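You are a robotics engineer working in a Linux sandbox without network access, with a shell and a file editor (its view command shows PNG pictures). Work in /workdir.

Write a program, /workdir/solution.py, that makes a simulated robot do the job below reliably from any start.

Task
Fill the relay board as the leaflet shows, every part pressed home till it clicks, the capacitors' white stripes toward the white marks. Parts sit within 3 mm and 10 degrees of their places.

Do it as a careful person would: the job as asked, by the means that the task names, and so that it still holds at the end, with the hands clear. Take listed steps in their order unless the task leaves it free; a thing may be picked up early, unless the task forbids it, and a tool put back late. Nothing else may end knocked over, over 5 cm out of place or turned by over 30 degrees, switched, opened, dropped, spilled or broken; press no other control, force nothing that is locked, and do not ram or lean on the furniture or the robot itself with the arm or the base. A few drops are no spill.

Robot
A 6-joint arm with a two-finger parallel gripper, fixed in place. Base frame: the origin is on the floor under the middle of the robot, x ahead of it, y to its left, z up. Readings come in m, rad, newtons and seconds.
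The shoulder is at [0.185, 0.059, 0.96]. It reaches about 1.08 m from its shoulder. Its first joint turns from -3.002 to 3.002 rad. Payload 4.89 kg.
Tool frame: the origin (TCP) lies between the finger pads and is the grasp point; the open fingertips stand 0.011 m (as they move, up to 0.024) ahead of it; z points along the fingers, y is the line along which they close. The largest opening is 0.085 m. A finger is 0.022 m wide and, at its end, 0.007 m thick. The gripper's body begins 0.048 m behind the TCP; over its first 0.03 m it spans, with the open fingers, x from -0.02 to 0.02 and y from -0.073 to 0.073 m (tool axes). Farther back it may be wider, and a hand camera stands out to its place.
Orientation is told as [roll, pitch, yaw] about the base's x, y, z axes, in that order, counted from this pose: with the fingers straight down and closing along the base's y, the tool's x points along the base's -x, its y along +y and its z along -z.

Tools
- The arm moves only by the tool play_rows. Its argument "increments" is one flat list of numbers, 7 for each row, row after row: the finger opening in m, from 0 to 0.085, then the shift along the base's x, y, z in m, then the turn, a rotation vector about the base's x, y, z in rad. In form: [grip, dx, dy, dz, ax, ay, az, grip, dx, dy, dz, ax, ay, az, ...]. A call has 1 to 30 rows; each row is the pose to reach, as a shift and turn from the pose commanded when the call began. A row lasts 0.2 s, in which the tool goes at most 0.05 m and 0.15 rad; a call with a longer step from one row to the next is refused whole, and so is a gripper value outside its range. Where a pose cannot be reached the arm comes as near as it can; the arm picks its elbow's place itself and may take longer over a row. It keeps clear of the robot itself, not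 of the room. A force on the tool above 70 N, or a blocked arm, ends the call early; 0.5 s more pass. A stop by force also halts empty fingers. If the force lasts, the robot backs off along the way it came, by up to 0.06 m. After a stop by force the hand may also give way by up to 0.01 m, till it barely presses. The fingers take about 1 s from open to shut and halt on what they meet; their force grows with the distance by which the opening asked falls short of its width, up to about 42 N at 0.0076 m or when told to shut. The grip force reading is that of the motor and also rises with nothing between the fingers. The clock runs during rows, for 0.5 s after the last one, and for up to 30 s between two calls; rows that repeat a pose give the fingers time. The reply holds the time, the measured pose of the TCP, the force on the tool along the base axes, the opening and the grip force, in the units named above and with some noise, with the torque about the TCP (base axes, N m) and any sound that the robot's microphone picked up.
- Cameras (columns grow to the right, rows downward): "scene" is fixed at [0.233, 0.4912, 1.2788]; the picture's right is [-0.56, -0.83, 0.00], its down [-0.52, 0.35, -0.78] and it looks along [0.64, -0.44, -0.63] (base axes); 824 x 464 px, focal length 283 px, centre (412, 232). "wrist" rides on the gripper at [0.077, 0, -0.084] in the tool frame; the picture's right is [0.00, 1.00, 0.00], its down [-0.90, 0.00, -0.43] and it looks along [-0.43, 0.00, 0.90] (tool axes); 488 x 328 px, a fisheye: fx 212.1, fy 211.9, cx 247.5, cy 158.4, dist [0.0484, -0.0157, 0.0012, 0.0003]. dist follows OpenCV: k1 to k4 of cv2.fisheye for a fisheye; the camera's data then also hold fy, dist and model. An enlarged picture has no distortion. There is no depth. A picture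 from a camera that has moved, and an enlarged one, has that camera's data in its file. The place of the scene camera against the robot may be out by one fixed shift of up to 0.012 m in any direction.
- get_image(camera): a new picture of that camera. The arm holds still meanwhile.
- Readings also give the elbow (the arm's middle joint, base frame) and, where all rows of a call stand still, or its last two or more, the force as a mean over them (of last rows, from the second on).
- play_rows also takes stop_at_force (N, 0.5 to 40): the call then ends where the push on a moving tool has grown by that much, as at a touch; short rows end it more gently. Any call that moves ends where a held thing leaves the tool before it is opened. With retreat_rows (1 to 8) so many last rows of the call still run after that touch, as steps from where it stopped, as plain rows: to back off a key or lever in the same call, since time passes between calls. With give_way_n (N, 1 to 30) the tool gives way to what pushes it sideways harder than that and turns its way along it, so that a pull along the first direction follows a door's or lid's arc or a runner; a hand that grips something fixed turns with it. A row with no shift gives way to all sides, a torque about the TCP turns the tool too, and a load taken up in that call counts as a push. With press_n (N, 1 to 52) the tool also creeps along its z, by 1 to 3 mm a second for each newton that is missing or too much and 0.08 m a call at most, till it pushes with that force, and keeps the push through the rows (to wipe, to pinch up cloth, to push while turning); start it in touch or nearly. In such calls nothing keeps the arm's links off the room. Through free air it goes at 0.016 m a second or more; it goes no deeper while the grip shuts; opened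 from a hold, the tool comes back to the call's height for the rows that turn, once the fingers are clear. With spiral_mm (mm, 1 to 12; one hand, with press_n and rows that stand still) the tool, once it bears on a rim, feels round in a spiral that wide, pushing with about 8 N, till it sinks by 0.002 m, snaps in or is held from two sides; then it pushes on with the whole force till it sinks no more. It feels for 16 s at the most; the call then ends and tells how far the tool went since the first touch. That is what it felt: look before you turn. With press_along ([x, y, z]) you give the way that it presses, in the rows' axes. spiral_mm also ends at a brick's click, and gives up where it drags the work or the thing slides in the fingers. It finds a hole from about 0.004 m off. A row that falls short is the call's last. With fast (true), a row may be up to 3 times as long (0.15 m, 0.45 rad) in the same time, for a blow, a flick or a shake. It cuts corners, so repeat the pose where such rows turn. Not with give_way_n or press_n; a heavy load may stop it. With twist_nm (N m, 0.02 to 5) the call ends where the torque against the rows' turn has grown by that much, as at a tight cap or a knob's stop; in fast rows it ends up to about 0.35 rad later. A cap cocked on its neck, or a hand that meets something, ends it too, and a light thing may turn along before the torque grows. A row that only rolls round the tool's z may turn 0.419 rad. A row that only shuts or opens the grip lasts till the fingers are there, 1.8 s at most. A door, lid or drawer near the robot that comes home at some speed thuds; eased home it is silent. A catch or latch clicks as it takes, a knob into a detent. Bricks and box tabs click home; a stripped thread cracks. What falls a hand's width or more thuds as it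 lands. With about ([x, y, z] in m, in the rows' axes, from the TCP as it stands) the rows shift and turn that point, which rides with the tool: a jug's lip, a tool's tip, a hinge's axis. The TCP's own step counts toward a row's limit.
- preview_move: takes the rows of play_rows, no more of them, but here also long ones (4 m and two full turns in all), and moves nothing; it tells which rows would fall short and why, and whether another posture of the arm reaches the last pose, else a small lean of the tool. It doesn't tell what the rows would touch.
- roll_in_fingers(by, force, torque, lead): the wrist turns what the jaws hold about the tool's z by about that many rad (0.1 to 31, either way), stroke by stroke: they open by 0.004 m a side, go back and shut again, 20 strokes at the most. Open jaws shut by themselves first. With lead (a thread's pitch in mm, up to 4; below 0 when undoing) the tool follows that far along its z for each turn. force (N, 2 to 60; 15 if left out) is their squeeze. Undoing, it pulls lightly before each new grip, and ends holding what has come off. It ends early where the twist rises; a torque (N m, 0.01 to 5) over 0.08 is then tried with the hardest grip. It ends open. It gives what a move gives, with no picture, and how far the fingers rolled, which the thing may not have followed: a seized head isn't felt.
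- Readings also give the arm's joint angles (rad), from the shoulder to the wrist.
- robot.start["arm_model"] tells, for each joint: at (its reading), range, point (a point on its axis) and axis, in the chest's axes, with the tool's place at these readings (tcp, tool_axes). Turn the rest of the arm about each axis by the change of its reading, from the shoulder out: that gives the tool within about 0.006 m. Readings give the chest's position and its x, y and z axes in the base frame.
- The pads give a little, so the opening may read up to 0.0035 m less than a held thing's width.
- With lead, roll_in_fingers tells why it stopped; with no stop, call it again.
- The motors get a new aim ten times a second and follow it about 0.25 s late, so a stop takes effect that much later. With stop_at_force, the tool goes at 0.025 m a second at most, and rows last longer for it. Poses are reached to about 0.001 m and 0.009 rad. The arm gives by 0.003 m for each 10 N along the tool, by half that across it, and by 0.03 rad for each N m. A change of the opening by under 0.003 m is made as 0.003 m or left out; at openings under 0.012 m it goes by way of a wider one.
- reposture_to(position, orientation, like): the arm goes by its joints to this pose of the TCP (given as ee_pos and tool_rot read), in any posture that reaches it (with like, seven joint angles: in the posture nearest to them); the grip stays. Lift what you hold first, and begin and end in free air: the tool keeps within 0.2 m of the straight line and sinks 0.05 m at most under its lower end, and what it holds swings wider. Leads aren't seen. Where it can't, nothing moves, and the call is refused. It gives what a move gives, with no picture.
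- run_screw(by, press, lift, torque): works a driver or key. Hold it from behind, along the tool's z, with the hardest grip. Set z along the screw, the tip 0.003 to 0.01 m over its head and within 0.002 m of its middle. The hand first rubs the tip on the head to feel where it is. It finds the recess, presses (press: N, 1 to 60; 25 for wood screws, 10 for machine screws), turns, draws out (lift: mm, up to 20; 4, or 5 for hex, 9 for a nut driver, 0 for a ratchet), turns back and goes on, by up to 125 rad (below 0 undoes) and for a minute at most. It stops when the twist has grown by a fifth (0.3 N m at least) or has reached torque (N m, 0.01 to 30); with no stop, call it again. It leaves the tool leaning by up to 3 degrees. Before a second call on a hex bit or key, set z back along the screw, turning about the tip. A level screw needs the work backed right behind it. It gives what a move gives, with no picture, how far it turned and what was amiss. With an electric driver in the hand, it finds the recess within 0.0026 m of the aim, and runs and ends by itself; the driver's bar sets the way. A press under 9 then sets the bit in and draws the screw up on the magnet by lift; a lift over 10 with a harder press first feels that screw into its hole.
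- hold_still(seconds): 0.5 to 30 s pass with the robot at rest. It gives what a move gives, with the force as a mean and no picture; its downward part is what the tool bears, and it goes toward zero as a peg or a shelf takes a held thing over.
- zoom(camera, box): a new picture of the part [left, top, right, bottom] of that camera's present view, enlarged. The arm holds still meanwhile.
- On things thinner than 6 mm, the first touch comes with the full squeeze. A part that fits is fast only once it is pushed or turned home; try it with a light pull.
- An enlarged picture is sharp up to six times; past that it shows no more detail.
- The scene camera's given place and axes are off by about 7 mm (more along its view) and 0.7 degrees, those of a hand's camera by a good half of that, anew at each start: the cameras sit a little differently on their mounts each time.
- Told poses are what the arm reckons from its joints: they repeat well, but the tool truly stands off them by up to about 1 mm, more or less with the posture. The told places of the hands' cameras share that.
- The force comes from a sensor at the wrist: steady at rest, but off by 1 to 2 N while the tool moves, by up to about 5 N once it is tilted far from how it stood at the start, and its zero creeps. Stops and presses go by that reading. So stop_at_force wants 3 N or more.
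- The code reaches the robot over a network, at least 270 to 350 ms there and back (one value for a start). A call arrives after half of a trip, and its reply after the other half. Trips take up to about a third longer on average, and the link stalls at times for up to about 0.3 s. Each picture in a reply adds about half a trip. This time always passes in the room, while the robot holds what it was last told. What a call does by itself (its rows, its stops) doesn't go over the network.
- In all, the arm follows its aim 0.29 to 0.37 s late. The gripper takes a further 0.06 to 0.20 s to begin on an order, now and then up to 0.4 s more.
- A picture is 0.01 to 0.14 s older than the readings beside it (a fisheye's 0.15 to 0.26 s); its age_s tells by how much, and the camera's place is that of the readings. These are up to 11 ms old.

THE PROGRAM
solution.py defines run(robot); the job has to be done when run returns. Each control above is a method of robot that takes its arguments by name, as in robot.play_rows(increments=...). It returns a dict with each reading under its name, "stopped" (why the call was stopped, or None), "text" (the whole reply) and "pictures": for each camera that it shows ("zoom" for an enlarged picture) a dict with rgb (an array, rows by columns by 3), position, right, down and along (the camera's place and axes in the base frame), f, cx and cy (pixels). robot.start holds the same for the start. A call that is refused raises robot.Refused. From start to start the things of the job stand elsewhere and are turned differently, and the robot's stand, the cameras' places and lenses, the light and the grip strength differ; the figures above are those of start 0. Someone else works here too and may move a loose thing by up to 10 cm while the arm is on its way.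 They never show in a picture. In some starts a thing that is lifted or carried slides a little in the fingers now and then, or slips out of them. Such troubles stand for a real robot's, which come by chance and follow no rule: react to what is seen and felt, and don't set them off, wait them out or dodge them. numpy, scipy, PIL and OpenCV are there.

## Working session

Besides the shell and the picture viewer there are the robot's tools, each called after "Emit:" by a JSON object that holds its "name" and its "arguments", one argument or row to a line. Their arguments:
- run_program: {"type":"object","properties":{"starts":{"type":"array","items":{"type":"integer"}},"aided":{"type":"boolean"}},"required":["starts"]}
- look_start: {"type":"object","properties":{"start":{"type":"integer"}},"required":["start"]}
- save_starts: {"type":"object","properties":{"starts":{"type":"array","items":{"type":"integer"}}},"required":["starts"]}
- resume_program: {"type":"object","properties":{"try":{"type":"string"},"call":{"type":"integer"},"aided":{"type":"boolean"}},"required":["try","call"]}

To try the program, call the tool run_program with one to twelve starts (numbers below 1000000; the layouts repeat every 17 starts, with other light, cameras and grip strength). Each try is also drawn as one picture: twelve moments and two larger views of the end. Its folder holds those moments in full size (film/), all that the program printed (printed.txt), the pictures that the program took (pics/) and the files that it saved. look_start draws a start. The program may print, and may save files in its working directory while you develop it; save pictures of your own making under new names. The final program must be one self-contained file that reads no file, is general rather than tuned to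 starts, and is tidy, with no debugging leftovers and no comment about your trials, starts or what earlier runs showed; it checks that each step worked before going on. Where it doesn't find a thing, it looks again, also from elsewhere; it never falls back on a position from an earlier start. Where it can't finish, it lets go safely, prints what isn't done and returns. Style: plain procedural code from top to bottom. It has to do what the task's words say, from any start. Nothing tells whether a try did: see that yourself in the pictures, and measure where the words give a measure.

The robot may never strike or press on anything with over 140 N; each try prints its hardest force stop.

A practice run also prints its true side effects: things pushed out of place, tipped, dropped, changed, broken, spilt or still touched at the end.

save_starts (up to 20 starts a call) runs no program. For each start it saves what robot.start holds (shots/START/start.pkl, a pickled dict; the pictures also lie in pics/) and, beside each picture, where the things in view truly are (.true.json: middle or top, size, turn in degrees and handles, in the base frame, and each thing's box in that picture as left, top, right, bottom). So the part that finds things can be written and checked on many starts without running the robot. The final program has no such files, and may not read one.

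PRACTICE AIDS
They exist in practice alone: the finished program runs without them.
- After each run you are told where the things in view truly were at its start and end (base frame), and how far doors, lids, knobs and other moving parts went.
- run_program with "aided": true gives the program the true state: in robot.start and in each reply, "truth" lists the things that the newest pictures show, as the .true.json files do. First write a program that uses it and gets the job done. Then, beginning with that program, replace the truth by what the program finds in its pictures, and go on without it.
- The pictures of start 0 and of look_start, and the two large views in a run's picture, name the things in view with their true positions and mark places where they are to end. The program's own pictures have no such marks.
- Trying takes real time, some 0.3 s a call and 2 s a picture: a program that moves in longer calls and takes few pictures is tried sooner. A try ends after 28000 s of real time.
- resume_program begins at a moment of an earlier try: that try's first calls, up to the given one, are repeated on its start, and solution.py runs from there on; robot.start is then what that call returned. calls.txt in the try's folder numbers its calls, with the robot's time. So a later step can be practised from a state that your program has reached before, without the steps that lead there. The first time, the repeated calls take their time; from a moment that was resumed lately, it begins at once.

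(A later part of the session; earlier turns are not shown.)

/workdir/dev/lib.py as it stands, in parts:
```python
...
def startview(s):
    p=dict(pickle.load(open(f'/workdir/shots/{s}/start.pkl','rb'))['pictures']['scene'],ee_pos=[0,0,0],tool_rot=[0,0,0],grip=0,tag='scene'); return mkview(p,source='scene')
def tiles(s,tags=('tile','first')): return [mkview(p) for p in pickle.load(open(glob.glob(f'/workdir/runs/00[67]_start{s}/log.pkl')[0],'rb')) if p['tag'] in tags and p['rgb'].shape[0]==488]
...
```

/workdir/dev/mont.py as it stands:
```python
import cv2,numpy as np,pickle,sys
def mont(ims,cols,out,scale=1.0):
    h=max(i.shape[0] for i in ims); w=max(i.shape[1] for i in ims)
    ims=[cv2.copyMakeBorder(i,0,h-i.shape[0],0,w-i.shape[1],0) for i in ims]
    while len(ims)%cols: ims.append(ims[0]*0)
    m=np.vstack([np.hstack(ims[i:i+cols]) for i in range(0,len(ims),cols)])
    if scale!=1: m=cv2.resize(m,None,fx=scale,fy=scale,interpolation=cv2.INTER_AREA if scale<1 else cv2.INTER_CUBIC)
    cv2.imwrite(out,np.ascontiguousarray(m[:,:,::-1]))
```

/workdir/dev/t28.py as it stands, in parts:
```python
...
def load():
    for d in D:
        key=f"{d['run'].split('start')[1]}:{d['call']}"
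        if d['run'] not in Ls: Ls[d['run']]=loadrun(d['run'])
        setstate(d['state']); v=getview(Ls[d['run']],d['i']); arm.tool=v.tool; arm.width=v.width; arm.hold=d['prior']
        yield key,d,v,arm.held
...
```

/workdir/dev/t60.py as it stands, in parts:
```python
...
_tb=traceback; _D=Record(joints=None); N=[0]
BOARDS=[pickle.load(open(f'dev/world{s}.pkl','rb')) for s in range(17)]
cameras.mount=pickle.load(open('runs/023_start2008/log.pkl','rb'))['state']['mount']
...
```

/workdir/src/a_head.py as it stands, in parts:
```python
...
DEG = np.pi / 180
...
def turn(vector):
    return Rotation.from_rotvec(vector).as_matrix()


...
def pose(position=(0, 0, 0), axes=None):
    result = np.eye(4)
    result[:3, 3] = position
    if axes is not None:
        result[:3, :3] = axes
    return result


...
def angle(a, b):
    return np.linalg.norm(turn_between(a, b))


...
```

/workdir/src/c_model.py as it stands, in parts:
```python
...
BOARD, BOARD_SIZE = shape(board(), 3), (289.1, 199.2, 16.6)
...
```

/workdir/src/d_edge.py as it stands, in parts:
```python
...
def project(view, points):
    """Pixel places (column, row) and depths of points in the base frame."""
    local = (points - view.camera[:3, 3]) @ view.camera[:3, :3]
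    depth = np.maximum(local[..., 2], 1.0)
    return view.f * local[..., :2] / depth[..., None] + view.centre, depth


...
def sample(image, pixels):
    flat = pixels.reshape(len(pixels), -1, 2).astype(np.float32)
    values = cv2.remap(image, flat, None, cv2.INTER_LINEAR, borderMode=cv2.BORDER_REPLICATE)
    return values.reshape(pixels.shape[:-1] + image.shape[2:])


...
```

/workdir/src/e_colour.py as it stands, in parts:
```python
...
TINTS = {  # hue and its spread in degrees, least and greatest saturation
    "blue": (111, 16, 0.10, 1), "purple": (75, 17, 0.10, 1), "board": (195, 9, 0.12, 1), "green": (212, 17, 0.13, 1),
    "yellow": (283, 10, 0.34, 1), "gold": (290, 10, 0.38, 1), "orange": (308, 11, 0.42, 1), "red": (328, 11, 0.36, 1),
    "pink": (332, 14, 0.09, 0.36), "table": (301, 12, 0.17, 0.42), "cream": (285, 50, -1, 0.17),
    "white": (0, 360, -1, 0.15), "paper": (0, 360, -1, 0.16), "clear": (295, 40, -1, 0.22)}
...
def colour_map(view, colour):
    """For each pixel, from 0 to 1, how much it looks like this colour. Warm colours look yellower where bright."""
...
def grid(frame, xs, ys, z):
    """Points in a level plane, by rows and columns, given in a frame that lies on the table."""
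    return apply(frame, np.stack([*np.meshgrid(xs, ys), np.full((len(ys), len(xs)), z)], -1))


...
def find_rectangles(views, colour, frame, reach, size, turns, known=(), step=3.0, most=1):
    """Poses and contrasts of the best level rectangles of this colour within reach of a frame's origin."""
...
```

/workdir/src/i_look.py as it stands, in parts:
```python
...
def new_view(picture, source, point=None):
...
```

View /workdir/runs/025_start3003/pics/000_scene.png

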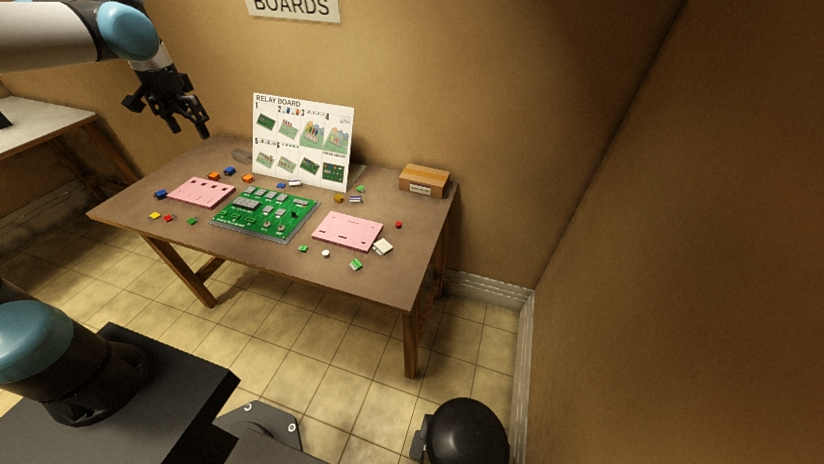

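```bash
cd /workdir; cat src/e_colour.py | grep -v '#DBG'; ls shots | tr '\n' ' '; cat dev/t4.py
```

```text
# ---------------------------------------------------------------- colours

TABLE_TINT = np.array([1.22, 1.0, 0.76], np.float32)
TINTS = {  # hue and its spread in degrees, least and greatest saturation
    "blue": (111, 16, 0.10, 1), "purple": (75, 17, 0.10, 1), "board": (195, 9, 0.12, 1), "green": (212, 17, 0.13, 1),
    "yellow": (283, 10, 0.34, 1), "gold": (290, 10, 0.38, 1), "orange": (308, 11, 0.42, 1), "red": (328, 11, 0.36, 1),
    "pink": (332, 14, 0.09, 0.36), "table": (301, 12, 0.17, 0.42), "cream": (285, 50, -1, 0.17),
    "white": (0, 360, -1, 0.15), "paper": (0, 360, -1, 0.16), "clear": (295, 40, -1, 0.22)}
WARM = ["yellow", "gold", "orange"]
PALE = ["metal", "grey", "black", "board", "pink", "cream", "white", "clear"]
LIKE = {"green": ["board"], "red": ["pink"], "yellow": ["gold"], "gold": ["yellow"],
        "cream": PALE, "white": PALE, "paper": PALE, "clear": PALE + list(TINTS)}
cameras = Record(white={"wrist": np.ones(3, np.float32), "scene": np.ones(3, np.float32)}, mount=None)


def ramp(value, width):
    return np.clip(0.5 + value / width, 0, 1)


def colour_map(view, colour):
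    """For each pixel, from 0 to 1, how much it looks like this colour. Warm colours look yellower where bright."""
    if "hue" not in view.maps:
        red, green, blue = np.moveaxis(view.smooth / cameras.white[view.source], 2, 0)
        level = np.maximum(np.maximum(red, green), blue) + 10
        size, hue = cv2.cartToPolar((red - green) * 0.707, (2 * blue - red - green) * 0.408, angleInDegrees=True)
        drift = 0.09 * (level - 160) + 6 * ramp(view.smooth[..., 0] - 249, 8)
        view.maps.update(hue=hue, warm=hue + drift, saturation=size / level)
    if colour not in view.maps:
        hue, spread, least, most = TINTS[colour]
        saturation, seen = view.maps["saturation"], view.maps["warm" if colour in WARM else "hue"]
        off = abs((seen - hue + 180) % 360 - 180) * (saturation > 0.07)
        view.maps[colour] = (ramp(spread - off, 8) * ramp(saturation - least, 0.1)
                             * ramp(most - saturation, 0.12)).astype(np.float32)
    return view.maps[colour]


def grid(frame, xs, ys, z):
    """Points in a level plane, by rows and columns, given in a frame that lies on the table."""
    return apply(frame, np.stack([*np.meshgrid(xs, ys), np.full((len(ys), len(xs)), z)], -1))


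def shadow(view, things, colours=None, margin=3):
    """Mask of the pixels that these things take up; with colours, only their solids of those colours."""
    mask = np.zeros(view.rgb.shape[:2], np.uint8)
    for form, at in things:
        for solid in form.solids:
            if colours is None or solid.colour in colours:
                pixels, depth = project(view, apply(at, corners(solid.low, solid.high)))
                if (depth > 20).sum() > 2:
                    hull = cv2.convexHull(pixels[depth > 20].clip(-9e3, 9e3).round().astype(np.int32))
                    cv2.fillConvexPoly(mask, hull, 1)
    return cv2.dilate(mask, np.ones((2 * margin + 1,) * 2, np.uint8))


def mark_changes(view, before, known):
    """Give a view the colour "changed" where it differs from an earlier one, other than by the known things."""
    square = before.point + corners([-150, -150, 0], [150, 150, 0])[::2][:4]
    warp = cv2.getPerspectiveTransform(*(project(v, square)[0].astype(np.float32) for v in (before, view)))
    earlier = cv2.warpPerspective(before.smooth, warp, view.rgb.shape[1::-1], borderMode=cv2.BORDER_REPLICATE)
    ratio = np.log((view.smooth + 12) / (earlier + 12))
    ratio -= np.median(ratio, (0, 1))
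    change = np.ptp(ratio, axis=2) + np.maximum(ratio.mean(2), -0.3 * ratio.mean(2))
    view.maps["changed"] = (ramp(change - 0.2, 0.2) * (1 - shadow(view, known))).astype(np.float32)


def from_above(views, colour, points, known=()):
    """How much each point of a grid has this colour in the views, and how many views show it."""
    total, count, most = np.zeros((3, *points.shape[:2]), np.float32)
    for view in views:
        pixels = project(view, points)[0]
        masked = shadow(view, view.hand) | shadow(view, known, [colour, "paper", *LIKE.get(colour, [])], 1)
        seen = inside(view, pixels) & (sample(masked, pixels) == 0)
        level = seen * sample(colour_map(view, colour), pixels)
        total, count, most = total + level, count + seen, np.maximum(most, level)
    return 0.7 * total / np.maximum(count, 1) + 0.3 * most, count


def rectangles(level, seen, step, width, depth, turns):
    """How much brighter than its rim a rectangle is about each cell, at the best of these turns."""
    half = int(np.hypot(width, depth) / 2 / step + 12 / step)
    x, y = np.meshgrid(*[np.arange(-half, half + 1) * step] * 2)
    scores = []
    for a in turns:
        out = np.maximum(abs(x * np.cos(a) + y * np.sin(a)) - width / 2, abs(y * np.cos(a) - x * np.sin(a)) - depth / 2)
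        means = []
        for region in ((out < 0) & (out > -25), (out > 2) & (out < 12)):
            kernel = (region / region.sum()).astype(np.float32)
            share = cv2.filter2D(seen.astype(np.float32), -1, kernel, borderType=cv2.BORDER_CONSTANT)
            total = cv2.filter2D(level * seen, -1, kernel, borderType=cv2.BORDER_CONSTANT)
            means.append((total / np.maximum(share, 0.05), share))
        scores.append((means[0][0] - means[1][0]) * np.minimum(1, 1.3 * means[0][1]) * (means[1][1] > 0.2))
    return np.max(scores, 0), np.asarray(turns)[np.argmax(scores, 0)]


def find_rectangles(views, colour, frame, reach, size, turns, known=(), step=3.0, most=1):
    """Poses and contrasts of the best level rectangles of this colour within reach of a frame's origin."""
    xs, ys = (np.arange(-r - size[0] * 0.7, r + size[0] * 0.7, step) for r in reach)
    level, count = from_above(views, colour, grid(frame, xs, ys, size[2]), known)
    score, turned = rectangles(level, count > 0, step, *size[:2], turns)
    score *= (abs(xs) < reach[0]) & (abs(ys) < reach[1])[:, None]
    found = []
    for _ in range(most):
        row, column = np.unravel_index(score.argmax(), score.shape)
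        found.append((frame @ pose([xs[column], ys[row], 0], turn(Z * turned[row, column])), score.max()))
        score[np.hypot(xs - xs[column], ys[:, None] - ys[row]) < 0.75 * size[1]] = -1
    return found


0 1 10 11 12 13 14 15 16 2 3 3003 4 5 6 7 8 9 from lib import *
TR=pickle.load(open('dev/truth.pkl','rb')); BB=pickle.load(open('dev/boards.pkl','rb'))
NAMES={'clear fuse cover':'fuse cover','gold heat sink':'heat sink','purple capacitor':'capacitor','cream timer module':'timer','two-way terminal plug':'2-way plug','three-way terminal plug':'3-way plug','four-way terminal plug':'4-way plug','small red knob':'red knob','small white knob':'white knob'}
PARTS={p.name:p for p in leaflet_parts()}
def setup(s):
    b,err,white=BB[s]; cameras.white['wrist']=white; V=tiles(s)
    for v in V: v.camera=v.told@err
    return b,V
if __name__=='__main__':
    L=pickle.load(open('runs/005_start0/log.pkl','rb')); P0=pickle.load(open('dev/parts0.pkl','rb')); cameras.white['wrist']=BB[0][2]; err=nudged(np.eye(4),CAL0); ims=[]
    for tag,name in (('relay','blue relay'),('fuse','red fuse'),('timer','timer'),('cap','capacitor'),('plug4','4-way plug'),('sink','heat sink'),('knob','white knob'),('cover','fuse cover')):
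        V=[mkview(p,err) for p in L if p['tag']==tag]; part=PARTS[name]; ref=P0[tag][1]
        for pair in ((1,2),(-1,-2),(0,1),(0,-1)):
            t0=time.time(); W=[V[i] for i in pair]; c=apply(ref,part.middle); c[2]=740; c[:2]+=np.random.randn(2)*2.5
            at,sc,lead=search(part,c,W); w=min(same_ways(part),key=lambda w:angle(at@w,ref))
            print(f'{name:12s}',pair,twist_between(ref,at@w)*[1,1,1,57,57,57],f'score {sc:.2f} lead {lead:.2f} sup {edge_support(part.form,at,W)[0]:.2f} {time.time()-t0:.1f}s')
```

Emit:
{"name": "save_starts", "arguments": {
  "starts": [4000,4001,4002,4003,4004,4005,4006,4007,4008,4009,4010,4011,4012,4013,4014,4015,4016,4017,4018,4019]
}}

```text
shots/4000: start.pkl, pics/000_scene.true.json, pics/000_wrist.true.json
shots/4001: start.pkl, pics/000_scene.true.json, pics/000_wrist.true.json
shots/4002: start.pkl, pics/000_scene.true.json, pics/000_wrist.true.json
shots/4003: start.pkl, pics/000_scene.true.json, pics/000_wrist.true.json
shots/4004: start.pkl, pics/000_scene.true.json, pics/000_wrist.true.json
shots/4005: start.pkl, pics/000_scene.true.json, pics/000_wrist.true.json
shots/4006: start.pkl, pics/000_scene.true.json, pics/000_wrist.true.json
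shots/4007: start.pkl, pics/000_scene.true.json, pics/000_wrist.true.json
shots/4008: start.pkl, pics/000_scene.true.json, pics/000_wrist.true.json
shots/4009: start.pkl, pics/000_scene.true.json, pics/000_wrist.true.json
shots/4010: start.pkl, pics/000_scene.true.json, pics/000_wrist.true.json
shots/4011: start.pkl, pics/000_scene.true.json, pics/000_wrist.true.json
shots/4012: start.pkl, pics/000_scene.true.json, pics/000_wrist.true.json
shots/4013: start.pkl, pics/000_scene.true.json, pics/000_wrist.true.json
shots/4014: start.pkl, pics/000_scene.true.json, pics/000_wrist.true.json
shots/4015: start.pkl, pics/000_scene.true.json, pics/000_wrist.true.json
shots/4016: start.pkl, pics/000_scene.true.json, pics/000_wrist.true.json
shots/4017: start.pkl, pics/000_scene.true.json, pics/000_wrist.true.json
shots/4018: start.pkl, pics/000_scene.true.json, pics/000_wrist.true.json
shots/4019: start.pkl, pics/000_scene.true.json, pics/000_wrist.true.json
```

```bash
cd /workdir; export OMP_NUM_THREADS=1 OPENBLAS_NUM_THREADS=1; cat dev/lib.py | head -30; cat > dev/t71.py <<'E'
from lib import *
import glob,os
BOARDS=[pickle.load(open(f'dev/world{s}.pkl','rb'))[0] for s in range(17)]
st=pickle.load(open('shots/3003/start.pkl','rb'))
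scene=new_view(st['pictures']['scene'],'scene'); ahead=pose([700,0,740],turn(-90*DEG*Z))
print(BOARDS[3003%17][:3,3], scene.camera[:3,3], scene.f)
G=grid(ahead,np.arange(-560,560,2.),np.arange(400,-400,-2.),16.6); px=project(scene,G)[0]
top=sample(scene.smooth,px); m=sample(colour_map(scene,'board'),px)
b=project(scene,grid(BOARDS[3003%17],np.arange(-130,130,10),np.arange(-90,90,10),16.6))[0]
print(np.percentile(sample(scene.maps['hue'],b),[10,25,50,75,90]),np.percentile(sample(scene.maps['saturation'],b),[10,50,90]))
cv2.imwrite('v/a.png',np.hstack([top[...,::-1],np.repeat(m[...,None]*255,3,2)]).astype(np.uint8))
for s in sorted(map(int,os.listdir('shots'))):
    st=pickle.load(open(f'shots/{s}/start.pkl','rb')); scene=new_view(st['pictures']['scene'],'scene')
    at,c=find_rectangles([scene],'board',ahead,(350,250),BOARD_SIZE,np.arange(-90,90,6)*DEG,step=6)[0]
    b=project(scene,grid(BOARDS[s%17],np.arange(-130,130,10),np.arange(-90,90,10),16.6))[0]
    print(s,(at-BOARDS[s%17])[:2,3].round(),round(angle(at,BOARDS[s%17])/DEG),round(c,2),np.median(sample(scene.maps['hue'],b)).round(),end=' | ')
E
python3 dev/t71.py
```

```text
import sys,glob,pickle,time,json; sys.path.insert(0,'/workdir/dev')
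from mont import mont
for _f in sorted(glob.glob('/workdir/src/*.py')): exec(compile(open(_f).read(),_f,'exec'),globals())
np.set_printoptions(precision=2,suppress=True,linewidth=170)
def oldview(p,cal=np.zeros(6)):
    cam=pose(np.array(p['position'])*1e3,Rotation.from_matrix(np.array([p['right'],p['down'],p['along']]).T).as_matrix())
    tool=pose(np.array(p['ee_pos'])*1e3,Rotation.from_euler('xyz',p['tool_rot']).as_matrix()@np.diag([-1.,1,-1]))
    return Record(rgb=p['rgb'],smooth=cv2.GaussianBlur(p['rgb'].astype(np.float32),(0,0),0.8),told=cam,camera=nudged(cam,cal),f=p['f'],centre=np.array([p['cx'],p['cy']])-0.5,hand=[],tool=tool,opening=p['grip']*1e3,tag=p['tag'])
CAL0=np.array([-3.77,-0.16,4.88,-8.89e-3,8.14e-3,0.68e-3])
def draw(view,things,crop=None,size=None,gain=True):
    im=view.rgb.astype(np.float32); k=1; o=np.zeros(2)
    if crop is not None:
        c,d=project(view,np.array(crop[0],float)); h=crop[1]*view.f/d; k=size/(2*h); o=c-h
        im=cv2.warpAffine(im,np.array([[k,0,-o[0]*k],[0,k,-o[1]*k]]),(size,size),flags=cv2.INTER_CUBIC)
    if gain: im=im*min(3,230/max(np.percentile(im,98),1))
    im=np.ascontiguousarray(np.clip(im,0,255).astype(np.uint8))
    for form,at in things:
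        i,P,_,_,_=seen_edges(form,apply(inverse(at),view.camera[:3,3]))
        for u in (project(view,apply(at,P))[0]-o)*k: cv2.circle(im,(int(u[0]*16),int(u[1]*16)),12,(0,255,255),-1,cv2.LINE_AA,4)
    return im
def measure(make,x0,insts,reaches=(2,1.5,1,0.7,0.5,0.4,0.4),freeviews=0.1,fixpose=False,step=1.5):
    """insts: list of [pose,views]; fits dims + poses + small per-view camera corrections"""
    names=list(x0); x=np.array([x0[n] for n in names],float)
    for reach in reaches:
        form=shape(make(**dict(zip(names,x))),step); Fs=[]
        for j in range(len(x)):
            for e in (1e-4,-1e-4):
                y=x.copy(); y[j]+=e; g=shape(make(**dict(zip(names,y))),step)
                if len(g.edges)==len(form.edges): break
            Fs.append((g.edges-form.edges)/e)
[650.58  79.35 740.11] [  63.4 -645.6 1437.1] 303.2
[200.87 202.75 210.51 236.86 275.38] [0.1  0.38 0.53]
0 [-13.  19.] 0 0.63 197.0 | 1 [-18.   1.] 0 0.44 202.0 | 2 [8. 5.] 0 0.49 200.0 | 3 [ 1. -4.] 0 0.63 197.0 | 4 [8. 4.] 0 0.42 203.0 | 5 [1. 5.] 0 0.55 200.0 | 6 [-30. -21.] 0 0.54 197.0 | 7 [ 1. -5.] 0 0.52 200.0 | 8 [-8.  9.] 0 0.68 194.0 | 9 [ 4. -4.] 0 0.53 201.0 | 10 [-16.  11.] 0 0.63 199.0 | 11 [5. 5.] 0 0.57 199.0 | 12 [-10.  25.] 0 0.34 207.0 | 13 [ 0. -7.] 0 0.62 194.0 | 14 [  1. -13.] 6 0.32 206.0 | 15 [ 0. 23.] 0 0.55 200.0 | 16 [-18. -21.] 0 0.4 209.0 | 3003 [-97. -55.] 90 0.21 211.0 | 4000 [ 1. 11.] 0 0.17 209.0 | 4001 [-0.  9.] 0 0.56 197.0 | 4002 [13. -5.] 0 0.46 202.0 | 4003 [4. 3.] 0 0.6 199.0 | 4004 [-26.   8.] 0 0.49 203.0 | 4005 [-28.  17.] 0 0.47 204.0 | 4006 [-13.  17.] 0 0.42 205.0 | 4007 [-10. -17.] 6 0.33 209.0 | 4008 [-6. 11.] 0 0.34 205.0 | 4009 [-23.  -7.] 0 0.45 206.0 | 4010 [-6. 23.] 0 0.39 204.0 | 4011 [ 6. 15.] 0 0.52 201.0 | 4012 [-19.   7.] 0 0.67 198.0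 | 4013 [-18.  25.] 0 0.22 210.0 | 4014 [ 2. 23.] 0 0.45 202.0 | 4015 [7. 8.] 0 0.53 199.0 | 4016 [-10.  -8.] 0 0.5 202.0 | 4017 [ 7. -1.] 0 0.65 196.0 | 4018 [-12. -15.] 0 0.46 201.0 | 4019 [ 1. -5.] 0 0.39 204.0 | 
```

Emit:
{"name": "save_starts", "arguments": {
  "starts": [4020,4021,4022,4023,4024,4025,4026,4027,4028,4029,4030,4031,4032,4033,4034,4035,4036,4037,4038,4039]
}}

```text
shots/4020: start.pkl, pics/000_scene.true.json, pics/000_wrist.true.json
shots/4021: start.pkl, pics/000_scene.true.json, pics/000_wrist.true.json
shots/4022: start.pkl, pics/000_scene.true.json, pics/000_wrist.true.json
shots/4023: start.pkl, pics/000_scene.true.json, pics/000_wrist.true.json
shots/4024: start.pkl, pics/000_scene.true.json, pics/000_wrist.true.json
shots/4025: start.pkl, pics/000_scene.true.json, pics/000_wrist.true.json
shots/4026: start.pkl, pics/000_scene.true.json, pics/000_wrist.true.json
shots/4027: start.pkl, pics/000_scene.true.json, pics/000_wrist.true.json
shots/4028: start.pkl, pics/000_scene.true.json, pics/000_wrist.true.json
shots/4029: start.pkl, pics/000_scene.true.json, pics/000_wrist.true.json
shots/4030: start.pkl, pics/000_scene.true.json, pics/000_wrist.true.json
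shots/4031: start.pkl, pics/000_scene.true.json, pics/000_wrist.true.json
shots/4032: start.pkl, pics/000_scene.true.json, pics/000_wrist.true.json
shots/4033: start.pkl, pics/000_scene.true.json, pics/000_wrist.true.json
shots/4034: start.pkl, pics/000_scene.true.json, pics/000_wrist.true.json
shots/4035: start.pkl, pics/000_scene.true.json, pics/000_wrist.true.json
shots/4036: start.pkl, pics/000_scene.true.json, pics/000_wrist.true.json
shots/4037: start.pkl, pics/000_scene.true.json, pics/000_wrist.true.json
shots/4038: start.pkl, pics/000_scene.true.json, pics/000_wrist.true.json
shots/4039: start.pkl, pics/000_scene.true.json, pics/000_wrist.true.json
```

Emit:
{"name": "save_starts", "arguments": {
  "starts": [4040,4041,4042,4043,4044,4045,4046,4047,4048,4049,4050,4051,4052,4053,4054,4055,4056,4057,4058,4059]
}}

```text
shots/4040: start.pkl, pics/000_scene.true.json, pics/000_wrist.true.json
shots/4041: start.pkl, pics/000_scene.true.json, pics/000_wrist.true.json
shots/4042: start.pkl, pics/000_scene.true.json, pics/000_wrist.true.json
shots/4043: start.pkl, pics/000_scene.true.json, pics/000_wrist.true.json
shots/4044: start.pkl, pics/000_scene.true.json, pics/000_wrist.true.json
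shots/4045: start.pkl, pics/000_scene.true.json, pics/000_wrist.true.json
shots/4046: start.pkl, pics/000_scene.true.json, pics/000_wrist.true.json
shots/4047: start.pkl, pics/000_scene.true.json, pics/000_wrist.true.json
shots/4048: start.pkl, pics/000_scene.true.json, pics/000_wrist.true.json
shots/4049: start.pkl, pics/000_scene.true.json, pics/000_wrist.true.json
shots/4050: start.pkl, pics/000_scene.true.json, pics/000_wrist.true.json
shots/4051: start.pkl, pics/000_scene.true.json, pics/000_wrist.true.json
shots/4052: start.pkl, pics/000_scene.true.json, pics/000_wrist.true.json
shots/4053: start.pkl, pics/000_scene.true.json, pics/000_wrist.true.json
shots/4054: start.pkl, pics/000_scene.true.json, pics/000_wrist.true.json
shots/4055: start.pkl, pics/000_scene.true.json, pics/000_wrist.true.json
shots/4056: start.pkl, pics/000_scene.true.json, pics/000_wrist.true.json
shots/4057: start.pkl, pics/000_scene.true.json, pics/000_wrist.true.json
shots/4058: start.pkl, pics/000_scene.true.json, pics/000_wrist.true.json
shots/4059: start.pkl, pics/000_scene.true.json, pics/000_wrist.true.json
```

Emit:
{"name": "save_starts", "arguments": {
  "starts": [4060,4061,4062,4063,4064,4065,4066,4067,4068,4069,4070,4071,4072,4073,4074,4075,4076,4077,4078,4079]
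}}

```text
shots/4060: start.pkl, pics/000_scene.true.json, pics/000_wrist.true.json
shots/4061: start.pkl, pics/000_scene.true.json, pics/000_wrist.true.json
shots/4062: start.pkl, pics/000_scene.true.json, pics/000_wrist.true.json
shots/4063: start.pkl, pics/000_scene.true.json, pics/000_wrist.true.json
shots/4064: start.pkl, pics/000_scene.true.json, pics/000_wrist.true.json
shots/4065: start.pkl, pics/000_scene.true.json, pics/000_wrist.true.json
shots/4066: start.pkl, pics/000_scene.true.json, pics/000_wrist.true.json
shots/4067: start.pkl, pics/000_scene.true.json, pics/000_wrist.true.json
shots/4068: start.pkl, pics/000_scene.true.json, pics/000_wrist.true.json
shots/4069: start.pkl, pics/000_scene.true.json, pics/000_wrist.true.json
shots/4070: start.pkl, pics/000_scene.true.json, pics/000_wrist.true.json
shots/4071: start.pkl, pics/000_scene.true.json, pics/000_wrist.true.json
shots/4072: start.pkl, pics/000_scene.true.json, pics/000_wrist.true.json
shots/4073: start.pkl, pics/000_scene.true.json, pics/000_wrist.true.json
shots/4074: start.pkl, pics/000_scene.true.json, pics/000_wrist.true.json
shots/4075: start.pkl, pics/000_scene.true.json, pics/000_wrist.true.json
shots/4076: start.pkl, pics/000_scene.true.json, pics/000_wrist.true.json
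shots/4077: start.pkl, pics/000_scene.true.json, pics/000_wrist.true.json
shots/4078: start.pkl, pics/000_scene.true.json, pics/000_wrist.true.json
shots/4079: start.pkl, pics/000_scene.true.json, pics/000_wrist.true.json
```

Emit:
{"name": "save_starts", "arguments": {
  "starts": [4080,4081,4082,4083,4084,4085,4086,4087,4088,4089,4090,4091,4092,4093,4094,4095,4096,4097,4098,4099]
}}

```text
shots/4080: start.pkl, pics/000_scene.true.json, pics/000_wrist.true.json
shots/4081: start.pkl, pics/000_scene.true.json, pics/000_wrist.true.json
shots/4082: start.pkl, pics/000_scene.true.json, pics/000_wrist.true.json
shots/4083: start.pkl, pics/000_scene.true.json, pics/000_wrist.true.json
shots/4084: start.pkl, pics/000_scene.true.json, pics/000_wrist.true.json
shots/4085: start.pkl, pics/000_scene.true.json, pics/000_wrist.true.json
shots/4086: start.pkl, pics/000_scene.true.json, pics/000_wrist.true.json
shots/4087: start.pkl, pics/000_scene.true.json, pics/000_wrist.true.json
shots/4088: start.pkl, pics/000_scene.true.json, pics/000_wrist.true.json
shots/4089: start.pkl, pics/000_scene.true.json, pics/000_wrist.true.json
shots/4090: start.pkl, pics/000_scene.true.json, pics/000_wrist.true.json
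shots/4091: start.pkl, pics/000_scene.true.json, pics/000_wrist.true.json
shots/4092: start.pkl, pics/000_scene.true.json, pics/000_wrist.true.json
shots/4093: start.pkl, pics/000_scene.true.json, pics/000_wrist.true.json
shots/4094: start.pkl, pics/000_scene.true.json, pics/000_wrist.true.json
shots/4095: start.pkl, pics/000_scene.true.json, pics/000_wrist.true.json
shots/4096: start.pkl, pics/000_scene.true.json, pics/000_wrist.true.json
shots/4097: start.pkl, pics/000_scene.true.json, pics/000_wrist.true.json
shots/4098: start.pkl, pics/000_scene.true.json, pics/000_wrist.true.json
shots/4099: start.pkl, pics/000_scene.true.json, pics/000_wrist.true.json
```

```bash
cd /workdir; export OMP_NUM_THREADS=1 OPENBLAS_NUM_THREADS=1; cat > dev/t71.py <<'E'
from lib import *
import glob,os
BOARDS=[pickle.load(open(f'dev/world{s}.pkl','rb'))[0] for s in range(17)]
ahead=pose([700,0,740],turn(-90*DEG*Z))
TINTS['g1']=(205,40,0.12,1); TINTS['g2']=(200,30,0.12,1);TINTS['g3']=(205,50,0.1,1)
R={}
for s in sorted(map(int,os.listdir('shots'))):
    st=pickle.load(open(f'shots/{s}/start.pkl','rb')); scene=new_view(st['pictures']['scene'],'scene')
    for col in ('board','g1','g2','g3'):
        F=find_rectangles([scene],col,ahead,(350,250),BOARD_SIZE,np.arange(-90,90,6)*DEG,step=6,most=2); at,c=F[0]
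        R.setdefault(col,[]).append([s,*(at-BOARDS[s%17])[:2,3],angle(at,BOARDS[s%17])/DEG,c,F[1][1]])
for col,r in R.items():
    r=np.array(r); print(col,len(r),'max',abs(r[:,1:4]).max(0),'min contrast',np.sort(r[:,4])[:4],'second max',r[:,5].max(),'bad',r[(abs(r[:,1:3]).max(1)>45)|(r[:,3]>7),0].astype(int))
E
python3 dev/t71.py
```

```text
board 118 max [96.95 58.71 90.1 ] min contrast [0.07 0.15 0.17 0.19] second max 0.2614707946777344 bad [3003 4099]
g1 118 max [33.67 45.88  0.3 ] min contrast [0.47 0.49 0.49 0.55] second max 0.304323673248291 bad [4089]
g2 118 max [34.53 45.88  0.3 ] min contrast [0.5  0.55 0.56 0.57] second max 0.29585030674934387 bad [4089]
g3 118 max [33.67 45.88  0.3 ] min contrast [0.43 0.44 0.45 0.51] second max 0.3385259509086609 bad [4089]
```

```bash
cd /workdir; export OMP_NUM_THREADS=1 OPENBLAS_NUM_THREADS=1; cat > dev/t72.py <<'E'
from lib import *
import glob,os
from PIL import Image
rows=[]
def stats(im):
    im=im.astype(np.float32); g=im.mean(2); hp=g-cv2.medianBlur(g,3); m=np.median(im,(0,1))
    gx=cv2.Sobel(cv2.GaussianBlur(g,(0,0),0.5),cv2.CV_32F,1,0); gy=cv2.Sobel(cv2.GaussianBlur(g,(0,0),2),cv2.CV_32F,1,0)
    return [m[1],m[0]/m[1],m[2]/m[1],np.abs(hp).mean(),np.percentile(abs(gx),99.5)/np.percentile(abs(gy),99.5)]
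for s in sorted(map(int,os.listdir('shots'))):
    st=pickle.load(open(f'shots/{s}/start.pkl','rb')); rows.append([s,*stats(np.asarray(st['pictures']['wrist']['rgb'])[...,:3])])
old=[]
for f in sorted(glob.glob('runs/02[2-5]_start*/pics/000_wrist.png')):
    old.append([int(f.split('start')[1].split('/')[0]),*stats(np.array(Image.open(f))[...,:3])])
r,o=np.array(rows),np.array(old)
for k,n in enumerate(['level','r/g','b/g','grain','sharp'],1):
    i=np.argsort(r[:,k]); print(n,'tried',o[:,k].min().round(2),o[:,k].max().round(2),'| low',[(int(a),round(float(b),2)) for a,b in r[i[:4]][:,[0,k]]],'high',[(int(a),round(float(b),2)) for a,b in r[i[-4:]][:,[0,k]]])
W=np.array([pickle.load(open(f,'rb'))['state']['white']['wrist'] for f in glob.glob('runs/02[2-5]_start*/log.pkl')]); print(W.min(0),W.max(0))
ims=[]
for s in [*r[np.argsort(r[:,1])[[0,1,-2,-1]],0],*r[np.argsort(r[:,4])[[-1,-2]],0],*r[np.argsort(r[:,5])[[0,1]],0]]:
    im=cv2.resize(np.asarray(pickle.load(open(f'shots/{int(s)}/start.pkl','rb'))['pictures']['wrist']['rgb'])[...,2::-1].copy(),(300,200)); cv2.putText(im,str(int(s)),(5,20),0,0.6,(0,255,0),2); ims.append(im)
cv2.imwrite('v/a.png',np.vstack([np.hstack(ims[:4]),np.hstack(ims[4:])]))
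E
python3 dev/t72.py
```

```text
level tried 58.0 135.0 | low [(4052, 44.0), (4042, 52.0), (4063, 56.0), (4013, 62.5)] high [(4098, 134.0), (4089, 136.0), (4059, 142.0), (4078, 151.0)]
r/g tried 1.0 1.35 | low [(4095, 1.01), (4059, 1.04), (4058, 1.05), (4020, 1.07)] high [(4014, 1.37), (4084, 1.38), (4048, 1.4), (4052, 1.5)]
b/g tried 0.54 0.73 | low [(4052, 0.48), (4019, 0.5), (4084, 0.52), (4048, 0.52)] high [(4018, 0.69), (4050, 0.69), (4020, 0.73), (4059, 0.74)]
grain tried 0.49 1.74 | low [(4035, 0.53), (4014, 0.63), (4044, 0.64), (4025, 0.68)] high [(4007, 1.84), (4098, 1.98), (4047, 2.11), (13, 2.17)]
sharp tried 1.67 2.3 | low [(4024, 1.58), (0, 1.61), (4071, 1.62), (4035, 1.62)] high [(3003, 2.28), (4081, 2.31), (13, 2.35), (4016, 2.35)]
[0.94 0.99 0.9 ] [1.06 1.   1.02]
```

View /workdir/v/a.png

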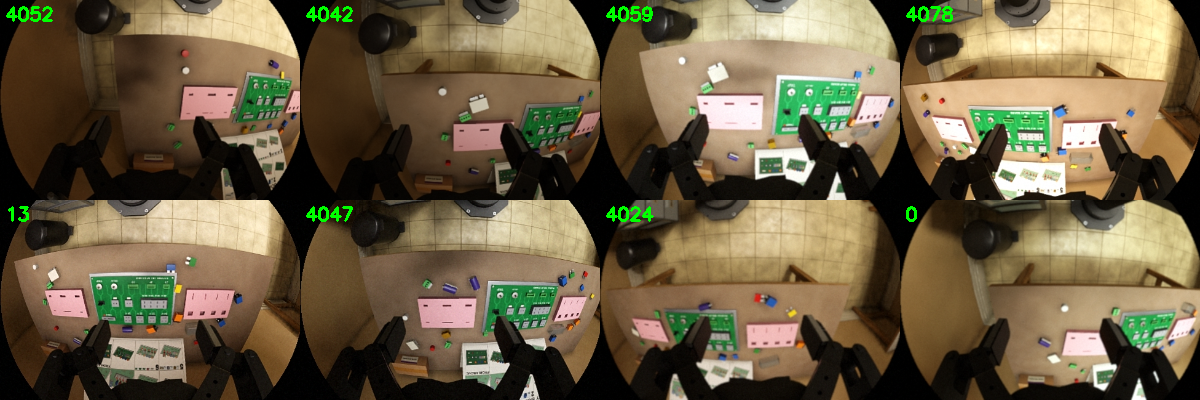

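```bash
cd /workdir; cat src/k_handle.py | grep -v '#DBG'
```

```text
# ---------------------------------------------------------------- picking up and setting down

def between_pads(hold, part):
    """The pose in the tool's frame that closing pads give to a part: centred, and square to them."""
    true = nearest_side(part, hold[1, :3])
    middle = pad_face(part, true)[1]
    squared = pose(axes=hold[:3, :3] @ turn(np.cross(true, hold[1, :3])))
    return shifted(squared, apply(hold, middle) * (X + Z) - apply(squared, middle))


def way_out(part, heights):
    """The shortest level shift after which nothing is above the held part."""
    shifts = np.array([far * slanted(a * DEG, np.pi / 2) for far in (0, 4, 8, 12, 17, 23) for a in range(0, 360, 15)])
    free = above(heights[0], apply(part.at, part.skin) + shifts[:, None]) > -3
    free &= has_room(pose(1.5 * Z + arm.aim[:3, 3], arm.aim[:3, :3]) + [pose(s) - pose() for s in shifts], arm.width,
                     heights, margin=0)
    return shifts[free.argmax()]


def come_over(part, leg):
    """Bring the fingers over a part and see that it still lies there. Gives the pose to go down to."""
    arm.opening = leg.opening
    up = Z if leg.kind == "push" else way_up(part.at @ leg.grip)
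    travel(shifted(part.at @ leg.grip, 45 * up), clear_heights(), rest=3)
    if leg.kind != "push":
        view = picture(middle_of(part), part.form.radius + 18)
        others = in_the_way(things(but=part), middle_of(part), part.form.radius + 5, [view])
        seen = refine(part.form, part.at, [view], (2.1, 1.4, 1, 0.7), FIRM, others)
        share = edge_support(part.form, seen, [view], others)[0]
        if share < 0.33:
            raise Trouble("it is no longer where it was")
        part.at = seen
    return part.at @ leg.grip


def let_go(opening):
    """Open the fingers, and draw them off upward."""
    if arm.held:
        arm.held.at, arm.held = arm.tool @ arm.hold, None
    if opening != arm.opening:
        set_fingers(opening)
    move(shifted(arm.aim, 40 * way_up(arm.aim)), 15, 0)


def pick_up(part, leg, heights):
    target = come_over(part, leg)
    touched = feel(target, 5, start=shifted(target, 38 * way_up(target)))
    if distance(arm.tool, target) > 4:
        arm.aim = arm.tool
        let_go(leg.opening)
        raise Trouble("the fingers didn't get down to it")
    if touched:
        move(shifted(arm.aim, 0.5 * way_up(target)))
    set_fingers(0)
    width = pad_face(part, nearest_side(part, leg.grip[:3, 1]))[0]
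    if not -4.5 < arm.width - width < 3:
        let_go(leg.opening)
        raise Trouble("the fingers didn't close on it")
    arm.held, arm.hold, arm.taken_at = part, between_pads(inverse(arm.tool) @ part.at, part), arm.tool
    out = way_out(part, heights)
    if out.any() and abs(part.at[2, 2]) < 0.7:
        feel(shifted(arm.aim, out + 0.5 * Z), 8)
        arm.taken_at = arm.tool


def put_down(tool):
    """Lower the held part from above this tool pose until it rests, and let it go."""
    travel(shifted(tool, 12 * Z), clear_heights())
    feel(shifted(tool, -4 * Z), 4, 3)
    let_go(arm.width + 8)


def push(part, leg):
    """Push a part over the table with a fingertip."""
    target, shift = come_over(part, leg), (leg.goal - part.at)[:3, 3]
    touched = feel(target, 4, 3, shifted(target, 38 * Z))
    if not touched:
        touched = feel(shifted(target, shift + 6 * unit(shift)), 10, 5)
        part.at = shifted(part.at, (arm.tool - target)[:3, 3] * (X + Y) - 6 * unit(shift))
        move(shifted(arm.aim, -5 * unit(shift)), 15, 0)
    move(shifted(arm.aim, 45 * Z), 15, 0)


# ---------------------------------------------------------------- setting a part in

def hold_give(view, slide, spin, sight):
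    """Stiffness of a held part against sliding and turning between the pads, and against moving along the sight."""
    across = np.outer(arm.hold[1, :3], arm.hold[1, :3])
    toward = unit(apply(inverse(arm.tool @ arm.hold), view.camera[:3, 3]) - arm.held.middle)
    return np.block([[slide * np.eye(3) + 2 * across + sight * np.outer(toward, toward), 0 * across],
                     [0 * across, 3e4 * (np.eye(3) - across) + spin * across]])


def slid_fit(view, others, shifts, degrees):
    """The best fit of the held part from poses to which it may have slid between the pads, with its support."""
    form, prior, pads, fits = arm.held.form, arm.tool @ arm.hold, (fingertip(arm.width) - 8) * Z, []
    for x, z, a in np.array(np.meshgrid(shifts, shifts, degrees)).reshape(3, -1).T:
        at = arm.tool @ pose(pads + [x, 0, z], turn(Y * a * DEG)) @ pose(-pads) @ arm.hold
        at = refine(form, at, [view], (1.9, 1.3, 0.8, 0.5, 0.4), hold_give(view, 0.05, 200, 0), others, prior)
        fits.append((edge_support(form, at, [view], others, 0.6)[0] - 0.003 * angle(at, prior) / DEG, at))
    return max(fits, key=lambda fit: fit[0])


def check_hold(doubt):
    """Look at the held part. It is taken to have slid if that fits the picture better by more than the doubt."""
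    part, middle = arm.held, apply(arm.tool @ arm.hold, arm.held.middle)
    view = picture(middle, part.form.radius + 10)
    others = in_the_way(things(but=part), middle, part.form.radius, [view])
    if part.name == "capacitor":
        arm.hold = inverse(arm.tool) @ striped(arm.tool @ arm.hold, [view], others)[0]
    at = refine(part.form, arm.tool @ arm.hold, [view], (1, 0.6, 0.4), hold_give(view, 2, 4500, 5), others)
    support = edge_support(part.form, at, [view], others, 0.6)[0]
    for enough, shifts, degrees in ((0.62, (-2, 2), (-5, 0, 5)), (0.45, (-5, 0, 5), (-20, -10, 0, 10, 20))):
        if support < enough:
            better, slid = slid_fit(view, others, shifts, degrees)
            if better > support + doubt:
                support, at = better, slid
    if part.name == "capacitor":
        at = striped(at, [view], others)[0]
    if support < 0.25:
        raise Trouble("it doesn't sit in the fingers as it should")
    arm.hold = inverse(arm.tool) @ at


def check_host(form, at, goal):
    """Fit the board or a foam block to a view taken from close above a goal on it."""
    view, give = picture(goal[:3, 3], 75), np.diag([0.5] * 3 + [3e5, 3e5, 2e4])
    others = [*((p.coarse, p.at) for p in world.parts if p.at is not None and p is not arm.held
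                and distance(p.at, arm.tool) < 200), (arm.held.coarse, arm.tool @ arm.hold)]
    for wide in ((), (7, 5, 3)):
        seen = refine(form, at, [view], (*wide, 2, 1.4, 1, 0.7, 0.5), give, others)
        support = edge_support(form, seen, [view], others, 0.6)[0]
        if support > 0.3:
            return seen
    raise Trouble("its place isn't where it was")


def line_up(part, leg, doubt):
    """Bring the held part over its goal and look at both. Gives the goal as it is seen from there."""
    side = None if leg.kind == "socket" else part.pockets[0][0]
    form, host = (BOARD, world.board) if side is None else (FOAMS[side], world.foams[side])
    hover = shifted(leg.goal, (part.depth + 8) * Z) @ inverse(arm.hold)
    if distance(arm.aim, hover) < 30 and angle(arm.aim, hover) < 0.3:
        move(hover, 10, 3)
    else:
        travel(hover, clear_heights(), rest=3)
    check_hold(doubt)
    seen = check_host(form, host, leg.goal)
    goal = seen @ inverse(host) @ leg.goal
    if side is not None:
        world.foams[side], leg.goal = seen, goal
    elif distance(goal, leg.goal) > 2.5:
        shift_board(seen)
        leg.goal = goal
    heights = height_map(things(but=part), (1, 5, 41))
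    if not has_room((shifted(goal, 2.5 * Z) @ inverse(arm.hold))[None], arm.width, heights, 0, 0)[0]:
        raise Trouble("as it sits in the fingers there is no room to set it in")
    return goal


def gap_to(goal):
    """How far the held part stands above its goal."""
    return (arm.tool @ arm.hold)[2, 3] - goal[2, 3]


def press(part, goal):
    """Try the held part in its socket. If it enters, push on till it clicks and bears on its seat.

    The arm gives, so it aims beyond the seat. A stop that comes just before the click leaves the hand pulling.
    """
    clicks, tool = arm.clicks, goal @ inverse(arm.hold)
    try:
        stopped = feel(shifted(tool, (part.depth - 7) * Z), 16, 2.5, shifted(tool, (part.depth + 3) * Z))
        if gap_to(goal) < part.depth - 1.5 or part.name == "capacitor":
            for beyond in (8, 15):
                stopped = feel(shifted(tool, -beyond * Z), 36, 2)
                if stopped or arm.clicks > clicks or gap_to(goal) < 1 and arm.force[2] > 20:
                    break
        if stopped and arm.clicks > clicks:
            feel(shifted(arm.aim, -7 * Z), 14, 2)
    finally:
        if arm.clicks > clicks:
            part.at, part.home = goal, True
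    return part.home


def set_in(part, leg):
    """Push the held part into its socket till it clicks, or into a pocket of the foam, and let it go.

    Upside down, the heat sink goes in without a click, and a knob or the cover doesn't go in at all.
    """
    bottomed, hollow = False, part.name == "heat sink"
    for attempt, aside in enumerate((0, 0, 0.9, -0.9)):
        goal = line_up(part, leg, 0.02 if attempt else 0.1)
        aimed = shifted(goal, aside * np.cross((goal @ inverse(arm.hold))[:3, 1], Z))
        if leg.kind == "socket":
            done = press(part, aimed)
        else:
            tool = aimed @ inverse(arm.hold)
            feel(shifted(tool, -2 * Z), 6, 2.5, shifted(tool, (part.depth + 3) * Z))
            done = gap_to(goal) < part.depth / 2
        gap, strain = gap_to(goal), max(0, arm.tool[2, 3] - arm.aim[2, 3])
        if strain > 3:
            move(shifted(arm.aim, (strain - 1.5) * Z), 5, 0)
        if done:
            let_go(arm.width + 8)
            part.at = goal
            return
        stuck = feel(shifted(arm.aim, (part.depth + 7 - max(gap, 0)) * Z), 30)
        if stuck:
            let_go(arm.width + 8)
            raise Trouble("it sticks in its socket without having clicked")
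        bottomed = bottomed or gap < 2
        if bottomed and hollow:
            break
    if not part.pockets and bottomed == hollow:
        arm.hold = arm.hold @ part.ways[1]
        raise Trouble("it doesn't click; it may be upside down")
    raise Trouble("it didn't go in")
```

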